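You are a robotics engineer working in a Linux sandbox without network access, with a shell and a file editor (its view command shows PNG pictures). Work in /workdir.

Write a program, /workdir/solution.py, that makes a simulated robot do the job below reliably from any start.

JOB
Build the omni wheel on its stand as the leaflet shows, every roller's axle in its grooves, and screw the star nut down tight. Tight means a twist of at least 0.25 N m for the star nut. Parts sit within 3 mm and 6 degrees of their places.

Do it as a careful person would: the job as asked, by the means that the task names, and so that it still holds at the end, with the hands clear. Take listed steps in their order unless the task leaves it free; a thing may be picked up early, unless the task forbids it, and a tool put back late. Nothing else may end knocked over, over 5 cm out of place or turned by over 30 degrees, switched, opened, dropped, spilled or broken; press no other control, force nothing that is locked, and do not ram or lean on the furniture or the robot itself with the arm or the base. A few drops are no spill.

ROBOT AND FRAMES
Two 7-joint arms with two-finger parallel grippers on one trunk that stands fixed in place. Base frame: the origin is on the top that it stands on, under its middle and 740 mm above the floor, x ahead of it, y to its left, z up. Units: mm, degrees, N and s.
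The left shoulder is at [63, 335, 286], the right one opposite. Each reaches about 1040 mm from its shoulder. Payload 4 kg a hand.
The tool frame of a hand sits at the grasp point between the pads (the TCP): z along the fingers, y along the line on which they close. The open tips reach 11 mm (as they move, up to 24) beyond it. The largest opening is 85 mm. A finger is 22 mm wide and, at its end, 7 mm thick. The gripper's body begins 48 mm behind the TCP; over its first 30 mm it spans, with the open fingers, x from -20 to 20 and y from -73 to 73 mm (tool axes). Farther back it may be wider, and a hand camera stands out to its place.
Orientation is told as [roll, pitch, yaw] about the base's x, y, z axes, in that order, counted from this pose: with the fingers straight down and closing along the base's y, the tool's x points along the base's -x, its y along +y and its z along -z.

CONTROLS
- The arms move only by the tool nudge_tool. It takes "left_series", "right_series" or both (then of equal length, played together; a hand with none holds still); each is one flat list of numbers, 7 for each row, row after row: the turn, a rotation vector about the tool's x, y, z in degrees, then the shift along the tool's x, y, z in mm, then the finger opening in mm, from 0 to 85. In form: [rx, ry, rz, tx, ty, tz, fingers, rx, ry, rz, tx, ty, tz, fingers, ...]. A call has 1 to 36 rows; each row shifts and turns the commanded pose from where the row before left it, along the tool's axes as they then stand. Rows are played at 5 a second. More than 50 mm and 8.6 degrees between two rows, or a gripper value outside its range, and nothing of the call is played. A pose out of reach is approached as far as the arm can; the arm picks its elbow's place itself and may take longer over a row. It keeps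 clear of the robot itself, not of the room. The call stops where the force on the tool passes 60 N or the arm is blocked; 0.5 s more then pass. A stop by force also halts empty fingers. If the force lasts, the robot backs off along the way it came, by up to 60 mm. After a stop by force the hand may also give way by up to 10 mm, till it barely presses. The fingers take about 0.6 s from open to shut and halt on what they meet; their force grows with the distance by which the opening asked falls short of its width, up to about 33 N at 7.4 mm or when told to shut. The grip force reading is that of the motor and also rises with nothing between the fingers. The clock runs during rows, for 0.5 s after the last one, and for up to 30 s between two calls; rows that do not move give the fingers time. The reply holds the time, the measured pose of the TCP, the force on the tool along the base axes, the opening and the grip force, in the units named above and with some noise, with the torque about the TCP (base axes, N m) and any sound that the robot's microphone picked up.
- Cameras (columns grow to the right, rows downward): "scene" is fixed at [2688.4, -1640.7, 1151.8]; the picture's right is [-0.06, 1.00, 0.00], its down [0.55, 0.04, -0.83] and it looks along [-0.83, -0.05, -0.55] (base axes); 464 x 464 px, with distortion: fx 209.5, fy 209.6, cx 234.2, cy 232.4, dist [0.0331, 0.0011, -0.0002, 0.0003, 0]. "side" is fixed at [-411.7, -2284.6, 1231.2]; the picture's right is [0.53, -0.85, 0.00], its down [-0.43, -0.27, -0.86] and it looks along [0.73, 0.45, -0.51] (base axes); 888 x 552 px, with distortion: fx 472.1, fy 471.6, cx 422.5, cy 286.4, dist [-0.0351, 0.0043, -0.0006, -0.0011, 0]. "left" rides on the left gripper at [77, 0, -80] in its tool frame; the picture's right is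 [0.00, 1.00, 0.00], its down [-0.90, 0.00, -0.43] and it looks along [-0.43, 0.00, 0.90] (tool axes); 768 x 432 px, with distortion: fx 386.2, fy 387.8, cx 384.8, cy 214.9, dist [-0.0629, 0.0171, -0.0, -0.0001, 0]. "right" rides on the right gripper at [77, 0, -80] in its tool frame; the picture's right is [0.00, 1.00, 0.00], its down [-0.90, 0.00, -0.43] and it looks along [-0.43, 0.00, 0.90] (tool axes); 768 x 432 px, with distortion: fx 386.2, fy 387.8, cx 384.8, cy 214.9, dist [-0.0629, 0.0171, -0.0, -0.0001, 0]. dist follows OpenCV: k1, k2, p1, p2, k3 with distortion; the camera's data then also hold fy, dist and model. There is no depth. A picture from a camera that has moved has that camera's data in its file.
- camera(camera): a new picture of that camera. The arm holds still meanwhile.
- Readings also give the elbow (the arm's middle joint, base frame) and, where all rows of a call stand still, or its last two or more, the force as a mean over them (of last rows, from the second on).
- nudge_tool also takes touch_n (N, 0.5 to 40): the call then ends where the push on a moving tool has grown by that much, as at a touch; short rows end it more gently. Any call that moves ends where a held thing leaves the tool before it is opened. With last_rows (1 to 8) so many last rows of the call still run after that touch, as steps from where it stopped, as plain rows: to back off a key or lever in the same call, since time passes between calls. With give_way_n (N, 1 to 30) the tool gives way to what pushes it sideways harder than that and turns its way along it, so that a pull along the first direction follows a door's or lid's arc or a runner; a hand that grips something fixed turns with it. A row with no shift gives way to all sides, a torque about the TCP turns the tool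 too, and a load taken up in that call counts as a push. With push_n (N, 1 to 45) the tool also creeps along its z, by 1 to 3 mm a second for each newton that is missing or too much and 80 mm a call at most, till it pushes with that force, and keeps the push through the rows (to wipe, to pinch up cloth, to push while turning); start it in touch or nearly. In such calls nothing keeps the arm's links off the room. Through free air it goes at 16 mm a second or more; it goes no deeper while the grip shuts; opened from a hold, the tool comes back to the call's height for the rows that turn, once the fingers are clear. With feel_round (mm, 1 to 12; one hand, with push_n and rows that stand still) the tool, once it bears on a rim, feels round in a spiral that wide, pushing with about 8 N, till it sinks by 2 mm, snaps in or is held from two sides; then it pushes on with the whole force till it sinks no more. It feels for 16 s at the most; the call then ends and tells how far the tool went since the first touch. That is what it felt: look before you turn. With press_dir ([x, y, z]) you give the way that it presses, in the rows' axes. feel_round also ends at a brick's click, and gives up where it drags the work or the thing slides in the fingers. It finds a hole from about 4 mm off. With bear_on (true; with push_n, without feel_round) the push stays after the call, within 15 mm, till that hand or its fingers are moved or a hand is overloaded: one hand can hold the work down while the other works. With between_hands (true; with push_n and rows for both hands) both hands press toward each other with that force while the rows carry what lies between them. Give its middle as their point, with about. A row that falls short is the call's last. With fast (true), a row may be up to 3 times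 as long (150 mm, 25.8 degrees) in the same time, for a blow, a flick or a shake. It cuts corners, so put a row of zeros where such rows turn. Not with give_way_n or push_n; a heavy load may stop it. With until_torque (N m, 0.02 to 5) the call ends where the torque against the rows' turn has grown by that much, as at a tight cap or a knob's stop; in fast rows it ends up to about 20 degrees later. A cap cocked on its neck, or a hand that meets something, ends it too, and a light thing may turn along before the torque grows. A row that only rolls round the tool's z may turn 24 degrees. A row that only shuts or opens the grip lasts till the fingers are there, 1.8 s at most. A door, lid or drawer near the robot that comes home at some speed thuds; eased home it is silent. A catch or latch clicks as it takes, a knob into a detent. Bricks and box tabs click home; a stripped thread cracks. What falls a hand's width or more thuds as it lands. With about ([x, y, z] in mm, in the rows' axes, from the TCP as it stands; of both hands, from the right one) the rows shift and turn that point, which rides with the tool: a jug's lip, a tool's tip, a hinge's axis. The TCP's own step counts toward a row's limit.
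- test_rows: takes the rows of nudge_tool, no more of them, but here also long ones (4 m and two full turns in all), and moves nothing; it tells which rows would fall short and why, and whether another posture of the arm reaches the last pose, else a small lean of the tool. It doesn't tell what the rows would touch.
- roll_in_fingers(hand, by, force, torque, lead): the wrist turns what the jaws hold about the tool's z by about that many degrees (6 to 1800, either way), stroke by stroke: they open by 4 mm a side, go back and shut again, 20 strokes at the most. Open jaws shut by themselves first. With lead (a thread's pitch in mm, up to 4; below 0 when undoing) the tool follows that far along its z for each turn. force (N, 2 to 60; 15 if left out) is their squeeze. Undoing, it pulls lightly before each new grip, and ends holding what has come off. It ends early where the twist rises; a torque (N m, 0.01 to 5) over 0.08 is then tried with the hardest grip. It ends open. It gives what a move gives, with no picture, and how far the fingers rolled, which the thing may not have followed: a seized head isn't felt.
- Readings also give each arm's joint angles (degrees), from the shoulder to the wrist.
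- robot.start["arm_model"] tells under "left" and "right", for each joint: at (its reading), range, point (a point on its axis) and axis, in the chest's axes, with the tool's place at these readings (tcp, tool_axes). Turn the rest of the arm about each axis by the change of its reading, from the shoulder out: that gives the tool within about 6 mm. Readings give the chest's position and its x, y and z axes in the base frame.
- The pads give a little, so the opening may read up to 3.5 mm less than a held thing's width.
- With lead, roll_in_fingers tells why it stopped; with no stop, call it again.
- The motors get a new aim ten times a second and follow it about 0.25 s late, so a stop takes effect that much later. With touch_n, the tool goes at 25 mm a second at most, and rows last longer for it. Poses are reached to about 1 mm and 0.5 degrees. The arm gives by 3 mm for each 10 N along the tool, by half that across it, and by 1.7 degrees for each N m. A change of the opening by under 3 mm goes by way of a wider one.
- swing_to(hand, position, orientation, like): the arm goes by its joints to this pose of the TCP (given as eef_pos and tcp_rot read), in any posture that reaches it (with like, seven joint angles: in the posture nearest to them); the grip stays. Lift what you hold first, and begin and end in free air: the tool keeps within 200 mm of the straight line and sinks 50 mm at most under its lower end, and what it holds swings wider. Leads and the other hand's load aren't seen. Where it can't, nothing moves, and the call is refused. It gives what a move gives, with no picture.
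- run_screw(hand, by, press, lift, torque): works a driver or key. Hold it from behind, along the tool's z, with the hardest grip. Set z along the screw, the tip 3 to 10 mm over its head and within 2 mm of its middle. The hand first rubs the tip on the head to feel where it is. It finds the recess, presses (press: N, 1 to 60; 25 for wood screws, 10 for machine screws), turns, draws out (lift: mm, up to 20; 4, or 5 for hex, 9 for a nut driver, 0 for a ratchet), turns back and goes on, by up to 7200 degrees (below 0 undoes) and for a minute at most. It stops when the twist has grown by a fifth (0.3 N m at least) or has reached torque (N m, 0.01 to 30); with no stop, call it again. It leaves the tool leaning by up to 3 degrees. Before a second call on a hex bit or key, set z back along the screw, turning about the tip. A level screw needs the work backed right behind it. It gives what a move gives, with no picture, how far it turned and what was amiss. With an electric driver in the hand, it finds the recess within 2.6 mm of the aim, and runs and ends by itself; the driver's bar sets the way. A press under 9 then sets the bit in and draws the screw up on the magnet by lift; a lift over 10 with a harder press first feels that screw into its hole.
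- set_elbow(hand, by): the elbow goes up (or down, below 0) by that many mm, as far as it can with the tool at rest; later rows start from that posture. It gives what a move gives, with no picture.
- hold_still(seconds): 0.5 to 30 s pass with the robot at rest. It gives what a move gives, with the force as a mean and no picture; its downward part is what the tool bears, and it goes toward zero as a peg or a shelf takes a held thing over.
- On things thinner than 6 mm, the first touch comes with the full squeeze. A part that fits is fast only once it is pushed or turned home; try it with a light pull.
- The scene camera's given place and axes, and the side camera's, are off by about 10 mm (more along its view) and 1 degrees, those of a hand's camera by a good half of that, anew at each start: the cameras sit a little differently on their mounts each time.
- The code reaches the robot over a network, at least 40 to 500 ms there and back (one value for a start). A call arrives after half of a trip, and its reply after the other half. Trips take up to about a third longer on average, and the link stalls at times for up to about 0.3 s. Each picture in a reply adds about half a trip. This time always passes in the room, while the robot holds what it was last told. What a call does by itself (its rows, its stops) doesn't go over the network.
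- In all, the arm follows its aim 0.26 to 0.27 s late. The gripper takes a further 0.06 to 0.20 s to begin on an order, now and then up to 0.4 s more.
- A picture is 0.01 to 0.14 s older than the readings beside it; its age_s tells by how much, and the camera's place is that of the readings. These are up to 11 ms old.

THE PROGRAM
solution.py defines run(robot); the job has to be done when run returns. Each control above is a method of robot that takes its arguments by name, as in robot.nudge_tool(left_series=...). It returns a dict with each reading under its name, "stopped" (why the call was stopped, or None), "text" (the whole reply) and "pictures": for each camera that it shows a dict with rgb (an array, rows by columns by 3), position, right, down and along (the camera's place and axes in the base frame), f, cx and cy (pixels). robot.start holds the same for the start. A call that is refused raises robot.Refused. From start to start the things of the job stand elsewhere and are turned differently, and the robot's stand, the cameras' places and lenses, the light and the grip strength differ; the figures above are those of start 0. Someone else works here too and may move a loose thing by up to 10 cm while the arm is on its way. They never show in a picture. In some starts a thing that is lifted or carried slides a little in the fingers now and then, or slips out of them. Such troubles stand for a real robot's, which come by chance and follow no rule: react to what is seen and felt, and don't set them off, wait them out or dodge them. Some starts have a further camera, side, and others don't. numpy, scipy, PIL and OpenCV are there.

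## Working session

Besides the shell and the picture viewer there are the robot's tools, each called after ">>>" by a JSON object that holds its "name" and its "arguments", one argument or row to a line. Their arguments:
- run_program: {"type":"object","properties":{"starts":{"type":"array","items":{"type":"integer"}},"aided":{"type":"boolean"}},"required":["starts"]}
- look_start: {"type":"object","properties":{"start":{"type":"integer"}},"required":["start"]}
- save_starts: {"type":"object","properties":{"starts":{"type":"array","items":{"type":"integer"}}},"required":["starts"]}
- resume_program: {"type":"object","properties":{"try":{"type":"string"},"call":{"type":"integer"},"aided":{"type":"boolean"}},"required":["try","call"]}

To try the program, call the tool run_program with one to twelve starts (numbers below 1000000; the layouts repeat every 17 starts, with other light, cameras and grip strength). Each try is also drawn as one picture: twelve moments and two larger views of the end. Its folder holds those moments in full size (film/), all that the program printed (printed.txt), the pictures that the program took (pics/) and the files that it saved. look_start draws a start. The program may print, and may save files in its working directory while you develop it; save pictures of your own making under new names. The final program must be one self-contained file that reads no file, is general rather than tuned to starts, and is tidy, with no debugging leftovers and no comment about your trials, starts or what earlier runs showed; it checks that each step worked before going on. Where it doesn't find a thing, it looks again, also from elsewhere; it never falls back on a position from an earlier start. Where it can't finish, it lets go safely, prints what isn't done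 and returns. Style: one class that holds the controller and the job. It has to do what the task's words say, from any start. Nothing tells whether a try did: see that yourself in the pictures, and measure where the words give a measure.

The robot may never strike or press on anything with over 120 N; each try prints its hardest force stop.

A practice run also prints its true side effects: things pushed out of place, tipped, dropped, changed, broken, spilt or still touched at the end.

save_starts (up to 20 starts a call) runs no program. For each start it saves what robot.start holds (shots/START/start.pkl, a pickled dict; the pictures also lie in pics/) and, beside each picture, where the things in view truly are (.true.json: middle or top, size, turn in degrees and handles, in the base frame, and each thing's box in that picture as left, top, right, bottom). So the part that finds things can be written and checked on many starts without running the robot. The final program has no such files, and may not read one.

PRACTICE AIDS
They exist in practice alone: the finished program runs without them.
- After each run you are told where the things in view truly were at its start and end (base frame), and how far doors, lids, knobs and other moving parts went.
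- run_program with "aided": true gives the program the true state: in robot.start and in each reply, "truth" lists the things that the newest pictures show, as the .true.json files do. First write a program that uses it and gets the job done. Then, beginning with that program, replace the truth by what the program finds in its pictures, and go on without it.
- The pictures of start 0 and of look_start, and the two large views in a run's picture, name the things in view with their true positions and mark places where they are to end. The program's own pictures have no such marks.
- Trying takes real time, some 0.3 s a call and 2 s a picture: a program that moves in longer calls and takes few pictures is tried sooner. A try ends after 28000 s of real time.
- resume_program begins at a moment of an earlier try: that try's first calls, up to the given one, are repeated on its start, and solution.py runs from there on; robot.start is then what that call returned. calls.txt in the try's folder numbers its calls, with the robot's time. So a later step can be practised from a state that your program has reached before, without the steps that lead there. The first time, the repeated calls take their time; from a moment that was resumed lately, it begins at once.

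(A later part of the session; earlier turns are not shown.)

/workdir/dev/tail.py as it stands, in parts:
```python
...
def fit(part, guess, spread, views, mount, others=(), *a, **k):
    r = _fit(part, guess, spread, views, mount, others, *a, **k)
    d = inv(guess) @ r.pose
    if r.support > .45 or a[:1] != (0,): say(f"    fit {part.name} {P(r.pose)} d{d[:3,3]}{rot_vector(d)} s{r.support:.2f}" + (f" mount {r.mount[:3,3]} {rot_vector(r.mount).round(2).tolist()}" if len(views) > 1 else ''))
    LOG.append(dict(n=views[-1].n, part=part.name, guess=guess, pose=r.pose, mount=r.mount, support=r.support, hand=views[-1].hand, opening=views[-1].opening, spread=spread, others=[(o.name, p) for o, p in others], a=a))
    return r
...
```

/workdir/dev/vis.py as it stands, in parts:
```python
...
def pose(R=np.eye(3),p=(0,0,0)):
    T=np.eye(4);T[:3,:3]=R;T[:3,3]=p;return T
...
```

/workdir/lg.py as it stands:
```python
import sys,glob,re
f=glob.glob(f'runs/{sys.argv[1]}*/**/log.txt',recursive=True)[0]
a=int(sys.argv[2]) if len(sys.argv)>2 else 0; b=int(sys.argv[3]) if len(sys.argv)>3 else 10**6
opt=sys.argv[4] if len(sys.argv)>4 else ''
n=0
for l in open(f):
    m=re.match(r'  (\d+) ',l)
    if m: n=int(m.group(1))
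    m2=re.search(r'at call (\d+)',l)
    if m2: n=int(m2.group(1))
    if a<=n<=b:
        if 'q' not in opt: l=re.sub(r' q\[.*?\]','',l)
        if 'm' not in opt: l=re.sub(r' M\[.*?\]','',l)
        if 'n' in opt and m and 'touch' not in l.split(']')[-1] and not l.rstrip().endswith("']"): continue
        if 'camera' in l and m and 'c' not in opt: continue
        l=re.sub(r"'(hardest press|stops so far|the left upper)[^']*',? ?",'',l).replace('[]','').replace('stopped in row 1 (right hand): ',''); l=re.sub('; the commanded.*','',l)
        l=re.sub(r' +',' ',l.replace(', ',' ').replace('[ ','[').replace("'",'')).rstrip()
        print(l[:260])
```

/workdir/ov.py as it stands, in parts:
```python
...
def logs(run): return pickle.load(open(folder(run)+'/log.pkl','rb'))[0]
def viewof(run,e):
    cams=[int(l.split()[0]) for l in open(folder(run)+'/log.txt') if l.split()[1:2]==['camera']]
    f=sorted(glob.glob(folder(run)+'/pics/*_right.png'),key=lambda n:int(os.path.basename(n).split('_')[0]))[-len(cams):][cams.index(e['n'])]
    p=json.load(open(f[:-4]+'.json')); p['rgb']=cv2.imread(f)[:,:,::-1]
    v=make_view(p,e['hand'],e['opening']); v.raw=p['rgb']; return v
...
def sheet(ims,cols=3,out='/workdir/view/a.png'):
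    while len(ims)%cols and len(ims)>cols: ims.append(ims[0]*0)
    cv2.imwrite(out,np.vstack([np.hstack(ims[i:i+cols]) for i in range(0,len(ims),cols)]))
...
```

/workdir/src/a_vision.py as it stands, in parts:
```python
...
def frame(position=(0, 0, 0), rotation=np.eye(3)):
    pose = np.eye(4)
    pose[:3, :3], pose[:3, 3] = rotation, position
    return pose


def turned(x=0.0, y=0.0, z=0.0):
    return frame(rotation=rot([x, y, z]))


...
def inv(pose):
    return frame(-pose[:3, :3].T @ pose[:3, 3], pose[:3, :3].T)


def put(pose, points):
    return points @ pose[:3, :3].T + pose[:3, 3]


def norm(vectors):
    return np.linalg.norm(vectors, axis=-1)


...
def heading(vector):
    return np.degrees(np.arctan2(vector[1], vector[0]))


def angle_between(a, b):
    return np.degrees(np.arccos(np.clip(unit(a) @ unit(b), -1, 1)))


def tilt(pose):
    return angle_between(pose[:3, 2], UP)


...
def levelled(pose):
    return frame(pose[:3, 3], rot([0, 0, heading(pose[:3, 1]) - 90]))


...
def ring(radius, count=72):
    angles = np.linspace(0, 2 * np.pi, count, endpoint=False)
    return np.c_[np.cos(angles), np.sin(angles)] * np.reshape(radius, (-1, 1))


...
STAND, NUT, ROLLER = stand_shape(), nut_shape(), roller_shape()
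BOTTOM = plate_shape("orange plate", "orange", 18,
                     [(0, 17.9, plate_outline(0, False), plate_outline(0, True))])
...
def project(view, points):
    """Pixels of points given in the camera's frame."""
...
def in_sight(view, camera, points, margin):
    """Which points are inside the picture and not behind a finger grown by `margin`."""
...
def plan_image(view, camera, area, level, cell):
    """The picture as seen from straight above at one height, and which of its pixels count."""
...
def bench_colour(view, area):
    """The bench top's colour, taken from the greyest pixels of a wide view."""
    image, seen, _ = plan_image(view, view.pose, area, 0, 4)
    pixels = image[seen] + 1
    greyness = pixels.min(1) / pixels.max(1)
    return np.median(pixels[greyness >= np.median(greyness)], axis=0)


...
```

View /workdir/view/a.png

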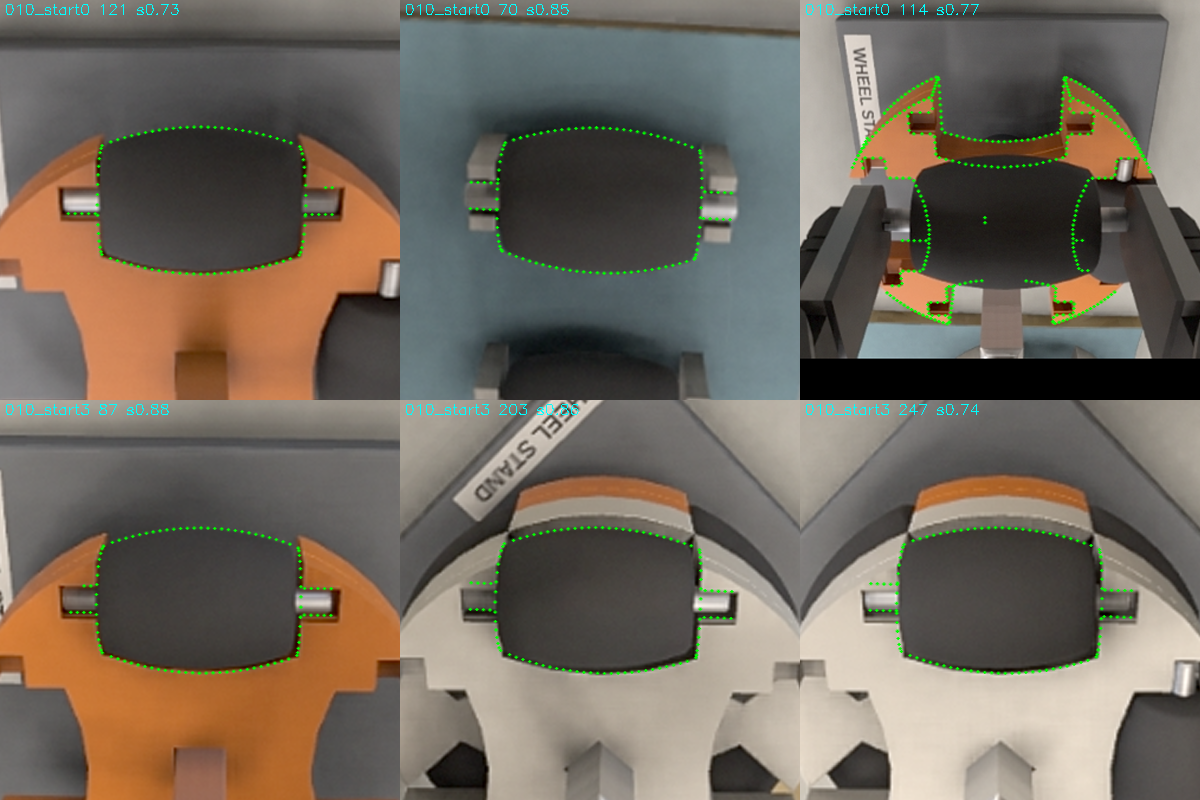

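```bash
cd /workdir && cat > dev/o3.py <<'E'
import sys; sys.path.insert(0,'/workdir')
from ov import *
np.set_printoptions(precision=1,suppress=True)
for run in ('010_start0','010_start3','010_start9'):
    L=logs(run)
    close=[e for e in L if e['part']=='roller' and list(e['spread'][:3])==[6,6,6]]
    surv=[e for e in L if e['part']=='roller' and list(e['spread'][:3])==[5,5,8] and e['support']>.6]
    for e in close:
        v=viewof(run,e); s=[x for x in surv if x['n']<e['n'] and norm(x['pose'][:2,3]-e['pose'][:2,3])<12]
        out=f"{run} {e['n']} close {e['pose'][:3,3]} t{tilt(e['pose']):.1f} s{e['support']:.2f}"
        if s:
            s=max(s,key=lambda x:x['support']); v2=viewof(run,s)
            r=fit(ROLLER,levelled(e['pose']),[6,6,6,1,.01,6],[v,v2],e['mount'],[],4,6)
            out+=f" survey z{s['pose'][2,3]:.1f} joint {r.pose[:3,3]} t{tilt(r.pose):.1f} s{r.support:.2f} par {angle_between(v.pose[:3,3]-r.pose[:3,3],v2.pose[:3,3]-r.pose[:3,3]):.0f}"
        print(out)
E
python3 dev/o3.py
```

```text
010_start0 70 close [ 305.6 -126.5   31.3] t0.9 s0.85 survey z35.7 joint [ 305.5 -127.8   28.6] t0.6 s0.60 par 34
010_start0 105 close [ 302.4 -248.1   30.4] t0.4 s0.86 survey z30.2 joint [ 302.2 -247.8   29.7] t2.1 s0.84 par 19
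010_start0 125 close [ 303.8 -188.1   30.2] t0.3 s0.86 survey z30.7 joint [ 303.6 -188.    30. ] t1.4 s0.84 par 12
010_start0 146 close [ 300.8 -307.8   30.1] t0.2 s0.82 survey z35.5 joint [ 300.6 -307.7   29.7] t1.8 s0.81 par 17
010_start0 216 close [ 203.  -126.    30.2] t0.1 s0.88 survey z30.9 joint [ 203.1 -125.9   30. ] t0.7 s0.72 par 10
010_start0 241 close [ 201.1 -185.4   30.3] t1.3 s0.77 survey z29.0 joint [ 201.4 -185.4   29.5] t0.7 s0.78 par 10
010_start0 264 close [ 199.  -245.2   30.2] t0.2 s0.84 survey z29.3 joint [ 199.4 -245.4   29. ] t1.2 s0.76 par 11
010_start0 287 close [ 198.  -304.6   30. ] t0.8 s0.81 survey z29.0 joint [ 198.4 -305.5   28.1] t1.1 s0.81 par 13
010_start3 68 close [ 303.9 -116.7   30.4] t0.0 s0.88 survey z37.9 joint [ 303.7 -117.5   28.9] t1.4 s0.65 par 35
010_start3 91 close [ 314.7 -237.6   30.5] t0.4 s0.90 survey z34.5 joint [ 314.5 -237.1   28.9] t2.2 s0.84 par 19
010_start3 112 close [ 309.1 -177.9   30.2] t0.1 s0.91 survey z34.9 joint [ 308.9 -177.7   29.5] t1.8 s0.85 par 12
010_start3 133 close [ 319.  -296.8   29.9] t0.3 s0.79 survey z36.8 joint [ 319.2 -296.7   28.9] t0.5 s0.83 par 16
010_start3 183 close [ 201.8 -127.1   30.5] t0.3 s0.83 survey z35.3 joint [ 201.9 -127.1   30.4] t1.1 s0.76 par 9
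010_start3 207 close [ 206.7 -186.4   30.5] t1.2 s0.79 survey z32.4 joint [ 207.1 -186.5   29.5] t0.7 s0.73 par 9
010_start3 229 close [ 211.7 -245.6   30.8] t0.9 s0.72 survey z31.3 joint [ 212.3 -246.5   28. ] t1.2 s0.73 par 16
010_start3 251 close [ 216.9 -303.2   35. ] t0.8 s0.68 survey z32.9 joint [ 218.  -306.    28.7] t1.1 s0.74 par 13
010_start9 69 close [297.9 -88.4  31.1] t0.8 s0.80 survey z30.5 joint [298.1 -89.5  28.8] t1.1 s0.63 par 39
010_start9 91 close [ 299.5 -148.6   31.1] t0.4 s0.81 survey z36.5 joint [ 299.9 -149.8   28.9] t1.3 s0.79 par 31
010_start9 113 close [ 300.9 -210.8   30.5] t0.3 s0.90 survey z33.0 joint [ 300.8 -210.    28.3] t1.6 s0.82 par 13
010_start9 139 close [195.3 -96.6  39.3] t8.6 s0.64 survey z45.9 joint [196.5 -95.   33.1] t0.8 s0.52 par 9
010_start9 149 close [197.2 -87.4  38.7] t3.8 s0.79
010_start9 153 close [ 301.  -269.7   30.2] t0.0 s0.81 survey z34.2 joint [ 301.  -269.5   30.1] t0.5 s0.84 par 13
010_start9 209 close [ 195.3 -153.3   30.1] t0.1 s0.84 survey z30.4 joint [ 195.3 -153.3   30.8] t0.4 s0.53 par 10
010_start9 233 close [194.4 -92.7  30.5] t0.6 s0.92 survey z45.9 joint [194.7 -93.   28.1] t1.5 s0.41 par 27
010_start9 257 close [ 198.3 -212.7   30.1] t0.2 s0.87 survey z29.0 joint [ 198.6 -212.7   29.8] t0.8 s0.39 par 13
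010_start9 280 close [ 200.2 -271.8   30.8] t0.1 s0.76 survey z29.3 joint [ 200.6 -271.    32.6] t2.2 s0.76 par 13
```

```bash
cd /workdir && python3 - <<'E'
import sys; sys.path.insert(0,'/workdir')
from ov import *
np.set_printoptions(precision=1,suppress=True)
for run in ('010_start0','010_start3','010_start9'):
    out=[]
    for e in logs(run):
        if list(e['spread'][:3]) in ([3,.5,3],[3,3,3]):
            h=inv(e['hand'])@e['pose']; out.append(f"{e['n']} {e['part'][:3]} {h[:3,3]} w{e['opening']} s{e['support']:.2f}")
    print(run); print('\n'.join(' | '.join(out[i:i+2]) for i in range(0,len(out),2)))
E
cat runs/010_start0/printed.txt | head -20; sed -n 1,5p runs/010_start0/calls.txt | cut -c1-200
```

```text
010_start0
32 ora [-7.9  0.1 25.2] w59.3 s1.00 | 36 ora [-7.8  0.1 25. ] w59.3 s0.98
77 rol [-0.8  0.1 15.3] w61.9 s0.81 | 81 rol [-0.7  0.1 15.3] w61.9 s0.84
110 rol [ 1.2  0.1 15.2] w62.0 s0.90 | 114 rol [ 1.1  0.2 15.3] w62.0 s0.89
130 rol [ 0.3  0.1 14.2] w62.3 s0.90 | 134 rol [ 0.4  0.2 14.2] w62.3 s0.87
152 rol [ 1.5  0.2 14.7] w61.8 s0.90 | 156 rol [ 1.7  0.2 14.6] w61.8 s0.87
192 whi [-5.2  0.1 39.3] w58.7 s0.94 | 196 whi [-5.2  0.1 39.4] w58.5 s0.91
222 rol [-0.1  0.1 15.1] w61.9 s0.92 | 226 rol [-0.2  0.1 15.2] w61.9 s0.88
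248 rol [ 0.1  0.2 14.5] w62.2 s0.90 | 252 rol [-1.1  0.1 18.7] w62.2 s0.86
271 rol [ 0.4  0.2 13.9] w61.9 s0.90 | 275 rol [ 0.3  0.2 14. ] w61.9 s0.88
293 rol [ 1.3  0.2 14.4] w61.8 s0.89 | 297 rol [ 1.3  0.1 14.4] w61.8 s0.87
318 yel [-13.1   0.2  36.5] w37.8 s0.97 | 322 yel [-13.1   0.1  36.5] w37.8 s0.96
010_start3
32 ora [-8.4  0.  25.4] w58.7 s1.00 | 36 ora [-8.4  0.  25.4] w58.7 s1.00
75 rol [-1.4  0.2 15.7] w62.0 s0.84 | 79 rol [-1.2  0.2 15.5] w62.0 s0.89
97 rol [ 0.7  0.2 15.2] w61.9 s0.93 | 101 rol [ 0.6  0.2 15.2] w61.9 s0.95
119 rol [ 1.2  0.2 14.5] w61.9 s0.92 | 123 rol [ 1.1  0.2 14.6] w61.9 s0.94
140 rol [ 0.7  0.2 14. ] w61.9 s0.91 | 144 rol [ 0.7  0.2 13.9] w61.9 s0.86
162 whi [ 0.1  0.1 38.4] w57.8 s0.95 | 166 whi [ 0.1  0.1 38.4] w57.8 s0.93
192 rol [-0.2  0.2 15.4] w62.4 s0.93 | 196 rol [-0.3  0.2 15.4] w62.4 s0.88
213 rol [ 1.1  0.2 14.8] w61.7 s0.92 | 217 rol [ 1.   0.2 14.9] w61.7 s0.91
235 rol [ 0.3  0.2 15.9] w62.0 s0.90 | 239 rol [ 0.2  0.2 16. ] w62.0 s0.90
257 rol [ 0.7 -0.5 19.8] w60.0 s0.88 | 261 rol [ 1.  0. 19.] w61.5 s0.91
283 yel [-8.9  0.2 38.3] w37.5 s0.97 | 287 yel [-9.   0.2 38.4] w37.5 s0.97
010_start9
34 ora [-8.3  0.4 24.8] w58.6 s1.00 | 38 ora [-8.3  0.4 24.8] w58.6 s1.00
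75 rol [-2.1  0.  15.2] w61.8 s0.88 | 79 rol [-2.1 -0.  15.1] w61.8 s0.86
97 rol [-0.8 -0.  15.4] w62.2 s0.90 | 101 rol [-0.7 -0.  15.2] w62.2 s0.85
121 rol [-0.4 -0.1 14.5] w62.0 s0.94 | 125 rol [-0.4  0.  14.5] w62.0 s0.86
158 rol [ 0.8 -0.  14.4] w62.0 s0.91 | 162 rol [ 0.8 -0.  14.4] w62.0 s0.84
187 whi [-5.5  0.1 39.1] w58.8 s0.90 | 191 whi [-5.5 -0.  39. ] w58.8 s0.91
218 rol [-0.6 -0.1 14.1] w62.0 s0.90 | 222 rol [-0.7 -0.1 14.2] w62.0 s0.91
241 rol [ 1.6 -0.  14.8] w61.8 s0.94 | 245 rol [ 1.4 -0.  15. ] w61.8 s0.92
263 rol [ 0.6 -0.  14.8] w61.8 s0.93 | 267 rol [ 0.5  0.  14.9] w61.8 s0.88
287 rol [-0.4 -0.  16. ] w62.2 s0.91 | 291 rol [-0.4 -0.  16. ] w62.2 s0.88
311 yel [-13.9   0.   38. ] w37.8 s0.95 | 315 yel [-14.   -0.   38.1] w37.8 s0.96
calls 338 real 1083 cpu 54
1 3.6 s nudge_tool
2 9.9 s swing_to
3 11.2 s nudge_tool
4 11.3 s camera
5 18.6 s swing_to
```

```bash
cd /workdir && python3 lg.py 010_start3 247 259 q | cut -c1-220 | sed 's/{hand.*}//' ; for r in 010_start0 010_start3 010_start9; do grep -A6 "let_go \[\(74\|56\)\]" runs/$r/log.txt | grep "fit \(or\|wh\|ye\)" | cut -c1-120;  grep -B3 "let_go \[\(74\|56\)\]" runs/$r/log.txt | grep nudge | cut -c1-150; done
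```

```text
 fit roller [470.3 -334.5 99.8] h-116.9 t1.2 d[3.3 -0.4 7.5][-1.2 0. -0.9] s0.74
add_roller [white plate 315] at call 247
fetch [roller] at call 247
 248 nudge1 t537.4 [474.3 -333.2 226.3] [0.3 -0.2 63.5] F[-0.6 0.1 0.0] w75.6 q[1 19 2 99 -1 62 -115]
 249 swing0 {hand: right position: [211.03696339128092 -236.096134947282 225.0] orientation: [-0.5351220037937824 44.998275855026 95.47710197270587] like: [68.28485462665701 19.056524441190636 0.0 120.65412523921748 19.5
 250 nudge6 t543.4 [209.4 -238.1 100.3] [-0.8 45.2 95.5] F[1.0 -0.2 -0.4] w75.6 q[76 37 11 128 19 56 -165]
 fit roller [216.9 -303.2 35. ] h95.7 t0.8 d[2.2 1.4 2.1][-0.5 0. -0.2] s0.68
grasp [roller ] at call 251
 252 nudge3 t545.3 [213.3 -267.1 71.7] [-1.4 44.8 94.5] F[-0.2 0.1 0.3] w75.6 q[79 42 19 134 17 45 -161]
 253 nudge1 {touch_n: 6} t547.5 [215.7 -293.3 45.9] [-0.7 45.0 94.9] F[0.5 -0.5 0.6] w75.6 q[80 48 25 138 14 35 -157]
 254 nudge2 t548.7 [216.6 -292.9 44.7] [-1.4 45.0 94.9] F[0.0 -0.5 -0.7] w75.6 q[82 48 26 138 14 34 -156]
 255 nudge3 t550.5 [216.3 -292.8 44.9] [-1.0 45.0 95.1] F[1.2 0.1 0.0] w60.0 q[82 48 26 138 14 34 -156]
 256 nudge7 t552.7 [210.5 -235.8 125.2] [-1.2 45.1 94.7] F[-0.2 -0.2 -3.0] w60.0 q[88 35 27 128 12 59 -154]
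 fit roller [213.1 -249.6 111.1] h-85.6 t45.0 d[0.3 0.5 -5.4][-1.4 0. -0.2] s0.88
grasp -> True
 258 nudge3 t554.8 [208.8 -232.9 224.8] [-1.2 45.1 94.8] F[0.5 -0.2 0.7] w61.5 q[92 20 30 122 15 79 -153]
 259 swing0 {hand: right position: [533.2001806904826 -311.3484011498654 225.0] orientation: [-1.3902906041998437 0.0025743363602831414 154.22975750393343] like: [2.076545615793307 25.766980413160383 0.0 88.7551509313363
    fit orange plate [ 510.  -138.2   41.4] h90.2 t0.1 d[-0.5 -0.4  0.7][-0.1  0.   0.1] s0.99
    fit white plate [ 509.2 -137.7   60.3] h0.1 t0.1 d[-0.4  0.1  1.6][-0.1 -0.  -0.2] s0.96
    fit yellow plate [ 509.3 -137.2   95.8] h0.1 t0.3 d[-0.4  0.7  1.2][ 0.2  0.1 -0.1] s1.00
  46 nudge1 {'touch_n': 8} t108.1 [510.4, -143.8, 67.3] [-0.1, 30.1, -89.8] F[-2.5, 3.3, 7.1] M[-0.04, -0.03, -0.04] w59.3 q[-1, 42, -7, 105, -42, 39,
  208 nudge1 {'touch_n': 8} t381.3 [508.8, -136.8, 100.0] [0.2, 9.8, 134.9] F[2.9, -0.2, -0.7] M[-0.06, 0.01, 0.0] w58.4 q[31, 36, 3, 98, 11, 44, -82]
  334 nudge1 {'touch_n': 8} t579.6 [509.6, -128.0, 134.1] [-0.4, 34.5, 89.9] F[0.5, 0.0, 0.5] M[-0.11, 0.11, 0.02] w37.8 q[40, 50, 0, 73, 26, 82, -140
    fit orange plate [ 492.2 -291.1   43.1] h18.8 t0.1 d[-0.7 -0.4  0.6][-0.  -0.1  0. ] s0.98
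    fit white plate [ 492.3 -290.4   59.7] h19.0 t0.1 d[-0.4  0.4 -0.8][-0.  -0.1  0.1] s0.94
    fit yellow plate [ 492.3 -290.2   95.8] h109.3 t0.2 d[ 0.6  0.3 -0.7][-0.1 -0.1  0.3] s0.96
  46 nudge1 {'touch_n': 8} t125.0 [494.6, -296.6, 69.8] [-0.5, 30.3, -71.8] F[1.7, -0.7, -0.8] M[0.0, -0.04, -0.02] w58.7 q[-14, 46, -2, 95, -28, 60, 
  175 nudge1 {'touch_n': 8} t374.4 [492.4, -291.0, 98.4] [0.1, 0.0, -116.2] F[0.8, -1.2, 0.6] M[0.0, 0.07, 0.0] w57.8 q[5, 32, 0, 106, 1, 42, 58] stop
  296 nudge1 {'touch_n': 8} t616.5 [495.1, -298.4, 134.6] [0.2, 24.7, -70.3] F[2.2, 0.6, 4.3] M[0.1, 0.0, -0.07] w37.5 q[-11, 37, -1, 95, -23, 63, 134
    fit orange plate [515.4 -90.6  40.9] h107.1 t0.1 d[0.2 0.  0.2][0. 0. 0.] s0.97
    fit white plate [516.1 -91.2  59.4] h15.7 t0.1 d[ 0.7 -0.5  0.7][-0.1  0.1 -0.4] s0.98
    fit yellow plate [515.5 -90.8  95.6] h15.7 t0.4 d[0.4 0.1 0.9][ 0.2 -0.1  0. ] s0.99
  47 nudge1 {'touch_n': 8} t111.9 [516.5, -95.7, 67.1] [0.0, 30.2, -73.1] F[1.7, -1.8, 0.5] M[-0.05, -0.01, 0.03] w58.6 q[6, 47, -5, 93, -35, 50, 122]
  201 nudge1 {'touch_n': 8} t383.1 [514.6, -92.7, 99.4] [0.1, 10.5, -118.7] F[-1.1, -0.4, -2.5] M[0.05, 0.03, 0.02] w58.5 q[22, 36, -3, 100, -8, 36, 4
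  326 nudge1 {'touch_n': 8} t599.4 [508.3, -83.5, 135.2] [-0.2, 35.4, 135.5] F[-0.9, -0.9, 0.4] M[0.01, -0.06, -0.01] w37.8 q[52, 40, 4, 96, 41, 55, -
```

```bash
cd /workdir && cat > plan.py <<'E'
"""plan.py run level x0 x1 y0 y1 n... -> view/a.png plan views of the pictures at calls n"""
from ov import *
run=sys.argv[1]; level,x0,x1,y0,y1=map(float,sys.argv[2:7]); ims=[]
L=logs(run); mount=L[-1]['mount']
for n in map(int,sys.argv[7:]):
    e=[e for e in L if e['n']==n][0]; v=viewof(run,e); c=max(x1-x0,y1-y0)/400
    im,seen,_=plan_image(v,v.pose@mount,((x0,x1),(y0,y1)),level,c); im=np.ascontiguousarray((im*seen[...,None])[::-1,:,::-1].astype(np.uint8))
    for x in np.arange(x0,x1,50): cv2.line(im,(int((x-x0)/c),0),(int((x-x0)/c),999),(0,200,0),1)
    for y in np.arange(y0,y1,50): cv2.line(im,(0,int((y1-y)/c)),(999,int((y1-y)/c)),(0,200,0),1)
    cv2.putText(im,str(n),(4,14),0,.5,(255,255,0),1); ims.append(im)
sheet(ims)
E
python3 - <<'E'
import sys; sys.path.insert(0,'/workdir')
from ov import *
print(sorted({e['n'] for e in logs('010_start3')}))
E
python3 plan.py 010_start3 10 100 450 -400 -50 24 229 251 257 261 297 2>&1 | tail -3
```

```text
[4, 7, 10, 14, 18, 21, 24, 27, 32, 36, 50, 52, 56, 60, 64, 68, 75, 79, 87, 91, 97, 101, 108, 112, 119, 123, 129, 133, 140, 144, 152, 156, 162, 166, 179, 183, 192, 196, 203, 207, 213, 217, 225, 229, 235, 239, 247, 251, 257, 261, 272, 276, 283, 287, 300]
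    e=[e for e in L if e['n']==n][0]; v=viewof(run,e); c=max(x1-x0,y1-y0)/400
      ~~~~~~~~~~~~~~~~~~~~~~~~~~~^^^
IndexError: list index out of range
```

```bash
cd /workdir && python3 plan.py 010_start3 10 100 450 -400 -50 24 229 251 257 261 300 2>&1 | tail -3
```

```text
(no output)
```

View /workdir/view/a.png

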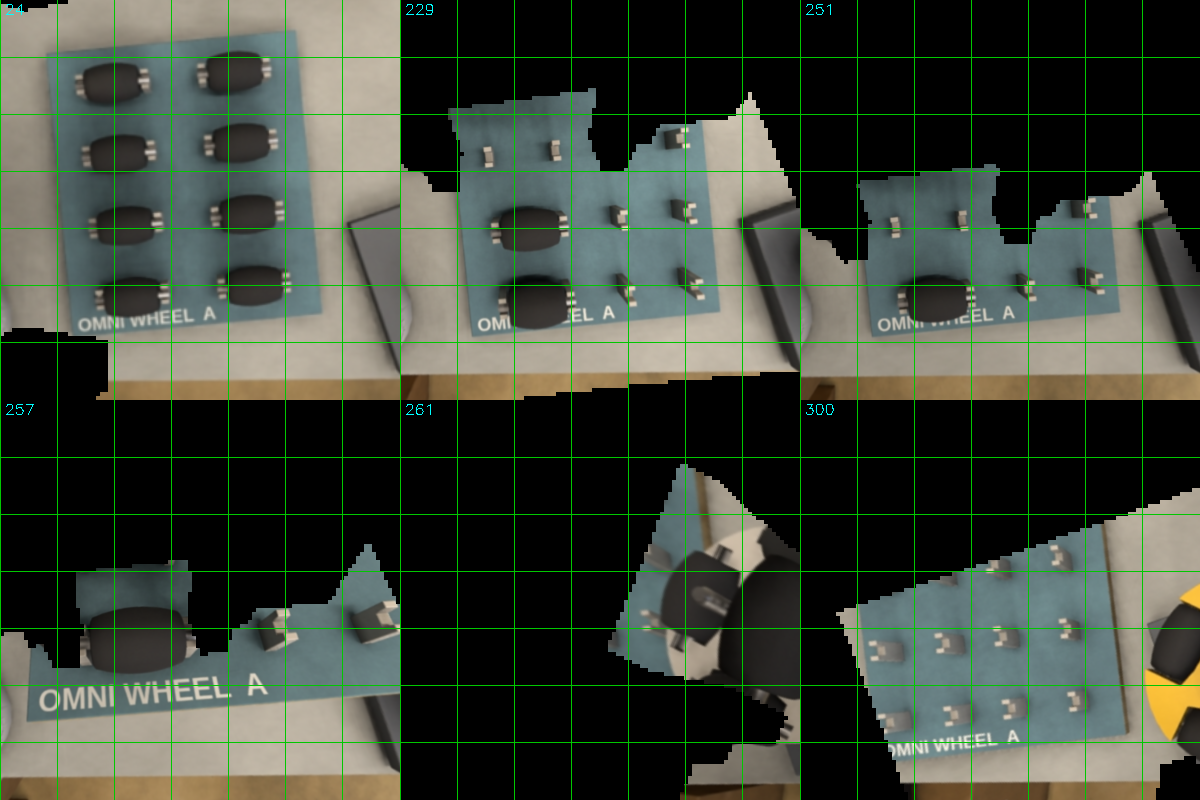

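```bash
cd /workdir && grep -E "^  (25[5-8]|23[3-4]) " runs/010_start3/log.txt | cut -c1-140; cat > dev/o4.py <<'E'
import sys; sys.path.insert(0,'/workdir')
from ov import *
np.set_printoptions(precision=1,suppress=True)
for run in ('010_start0','010_start3','010_start9'):
    L=logs(run); mount=L[-1]['mount']
    bench=bench_colour(viewof(run,L[0]),((100,1080),(-440,80)))
    cal=[e for e in L if e['part']=='orange plate' and list(e['spread'][:3])==[6,6,1]]
    plate=cal[-1]['pose']; views=[viewof(run,e) for e in cal[::2]]
    st=[e for e in L if e['part']=='stand'][-1]['pose']
    r=fit(STAND,st,[1,1,1,.3,.3,1],views,mount,[(BOTTOM,plate)],0,4)
    print(run,'stand',st[:3,3],'->',r.pose[:3,3],round(heading(r.pose[:3,0]),1),round(r.support,2),'orange',plate[:3,3])
    def test(v,seat):
        r=fit(ROLLER,seat,[.5,.5,.5,1,.01,1],[v],mount,[],0,4); cam=v.pose@mount
        flat=np.vstack([ring(12*s,24) for s in (.5,.7,.9)]); p=put(seat,np.c_[flat,np.zeros(72)]); p=p[in_sight(v,cam,p,1)]
        c,rw=np.round(project(v,put(inv(cam),p))).astype(int).T
        return f"s{r.support:.2f} b{np.median(((v.image[rw,c]+1)/bench).max(1)) if len(p) else 0:.2f}"
    for v in views: print('  empty',[test(v,plate@turned(z=t)@frame([46.2,0,13.8])) for t in range(0,360,90)])
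    print('  full',[test(viewof(run,e),e['guess']) for e in L if e['part']=='roller' and list(e['spread'][:3])==[3,3,5]])
E
python3 dev/o4.py
```

```text
  233 nudge3  t514.2 [211.9, -237.0, 41.9] [1.3, 40.0, 95.8] F[-3.8, -0.1, -0.1] M[0.0, -0.01, -0.04] w62.0 q[78, 44, 18, 131, 12, 41, -157]
  234 nudge7  t516.4 [207.7, -182.4, 125.9] [1.0, 39.7, 96.3] F[-0.6, -0.4, -0.3] M[0.0, 0.0, 0.01] w62.0 q[82, 33, 19, 121, 10, 63, -155]  
  255 nudge3  t550.5 [216.3, -292.8, 44.9] [-1.0, 45.0, 95.1] F[1.2, 0.1, 0.0] M[0.0, 0.53, -0.2] w60.0 q[82, 48, 26, 138, 14, 34, -156]  ['
  256 nudge7  t552.7 [210.5, -235.8, 125.2] [-1.2, 45.1, 94.7] F[-0.2, -0.2, -3.0] M[-0.01, 0.03, -0.1] w60.0 q[88, 35, 27, 128, 12, 59, -15
  257 camera 
  258 nudge3  t554.8 [208.8, -232.9, 224.8] [-1.2, 45.1, 94.8] F[0.5, -0.2, 0.7] M[-0.03, -0.01, 0.02] w61.5 q[92, 20, 30, 122, 15, 79, -153
010_start0 stand [ 509.6 -137.8   -0.4] -> [ 509.8 -137.8    0.4] 0.1 0.74 orange [ 510.3 -138.3   42.3]
  empty ['s0.69 b0.70', 's0.65 b0.68', 's0.69 b0.56', 's0.69 b0.74']
  empty ['s0.40 b0.44', 's0.38 b0.82', 's0.56 b0.81', 's0.50 b0.52']
  empty ['s0.45 b0.92', 's0.58 b0.47', 's0.75 b0.51', 's0.55 b0.60']
  empty ['s0.33 b0.53', 's0.45 b0.47', 's0.53 b0.81', 's0.57 b1.09']
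  full ['s0.62 b0.17', 's0.71 b0.21', 's0.59 b0.27', 's0.68 b0.30', 's0.74 b0.29', 's0.76 b0.25', 's0.53 b0.28', 's0.57 b0.32']
010_start3 stand [ 492.7 -290.5    1.4] -> [ 492.6 -290.4    0. ] 18.9 0.91 orange [ 492.3 -290.4   41.8]
  empty ['s0.71 b0.68', 's0.69 b0.62', 's0.61 b0.61', 's0.68 b0.54']
  empty ['s0.71 b0.36', 's0.71 b0.47', 's0.41 b0.63', 's0.57 b0.42']
  empty ['s0.51 b0.61', 's0.45 b0.91', 's0.42 b0.44', 's0.64 b0.35']
  empty ['s0.56 b0.70', 's0.45 b0.40', 's0.33 b0.43', 's0.60 b0.82']
  full ['s0.86 b0.22', 's0.75 b0.16', 's0.86 b0.21', 's0.63 b0.24', 's0.90 b0.23', 's0.76 b0.19', 's0.59 b0.24', 's0.59 b0.27']
010_start9 stand [515.5 -90.8  -0.4] -> [515.3 -90.9  -0. ] 16.1 0.82 orange [515.4 -90.6  41.6]
  empty ['s0.61 b0.65', 's0.63 b0.62', 's0.69 b0.48', 's0.67 b0.68']
  empty ['s0.54 b0.42', 's0.45 b0.75', 's0.51 b0.55', 's0.60 b0.42']
  empty ['s0.46 b0.96', 's0.54 b0.47', 's0.65 b0.57', 's0.57 b0.65']
  empty ['s0.37 b0.35', 's0.57 b0.44', 's0.46 b0.70', 's0.62 b0.66']
  full ['s0.83 b0.17', 's0.78 b0.19', 's0.58 b0.30', 's0.72 b0.29', 's0.76 b0.21', 's0.74 b0.20', 's0.81 b0.24', 's0.85 b0.30']
```

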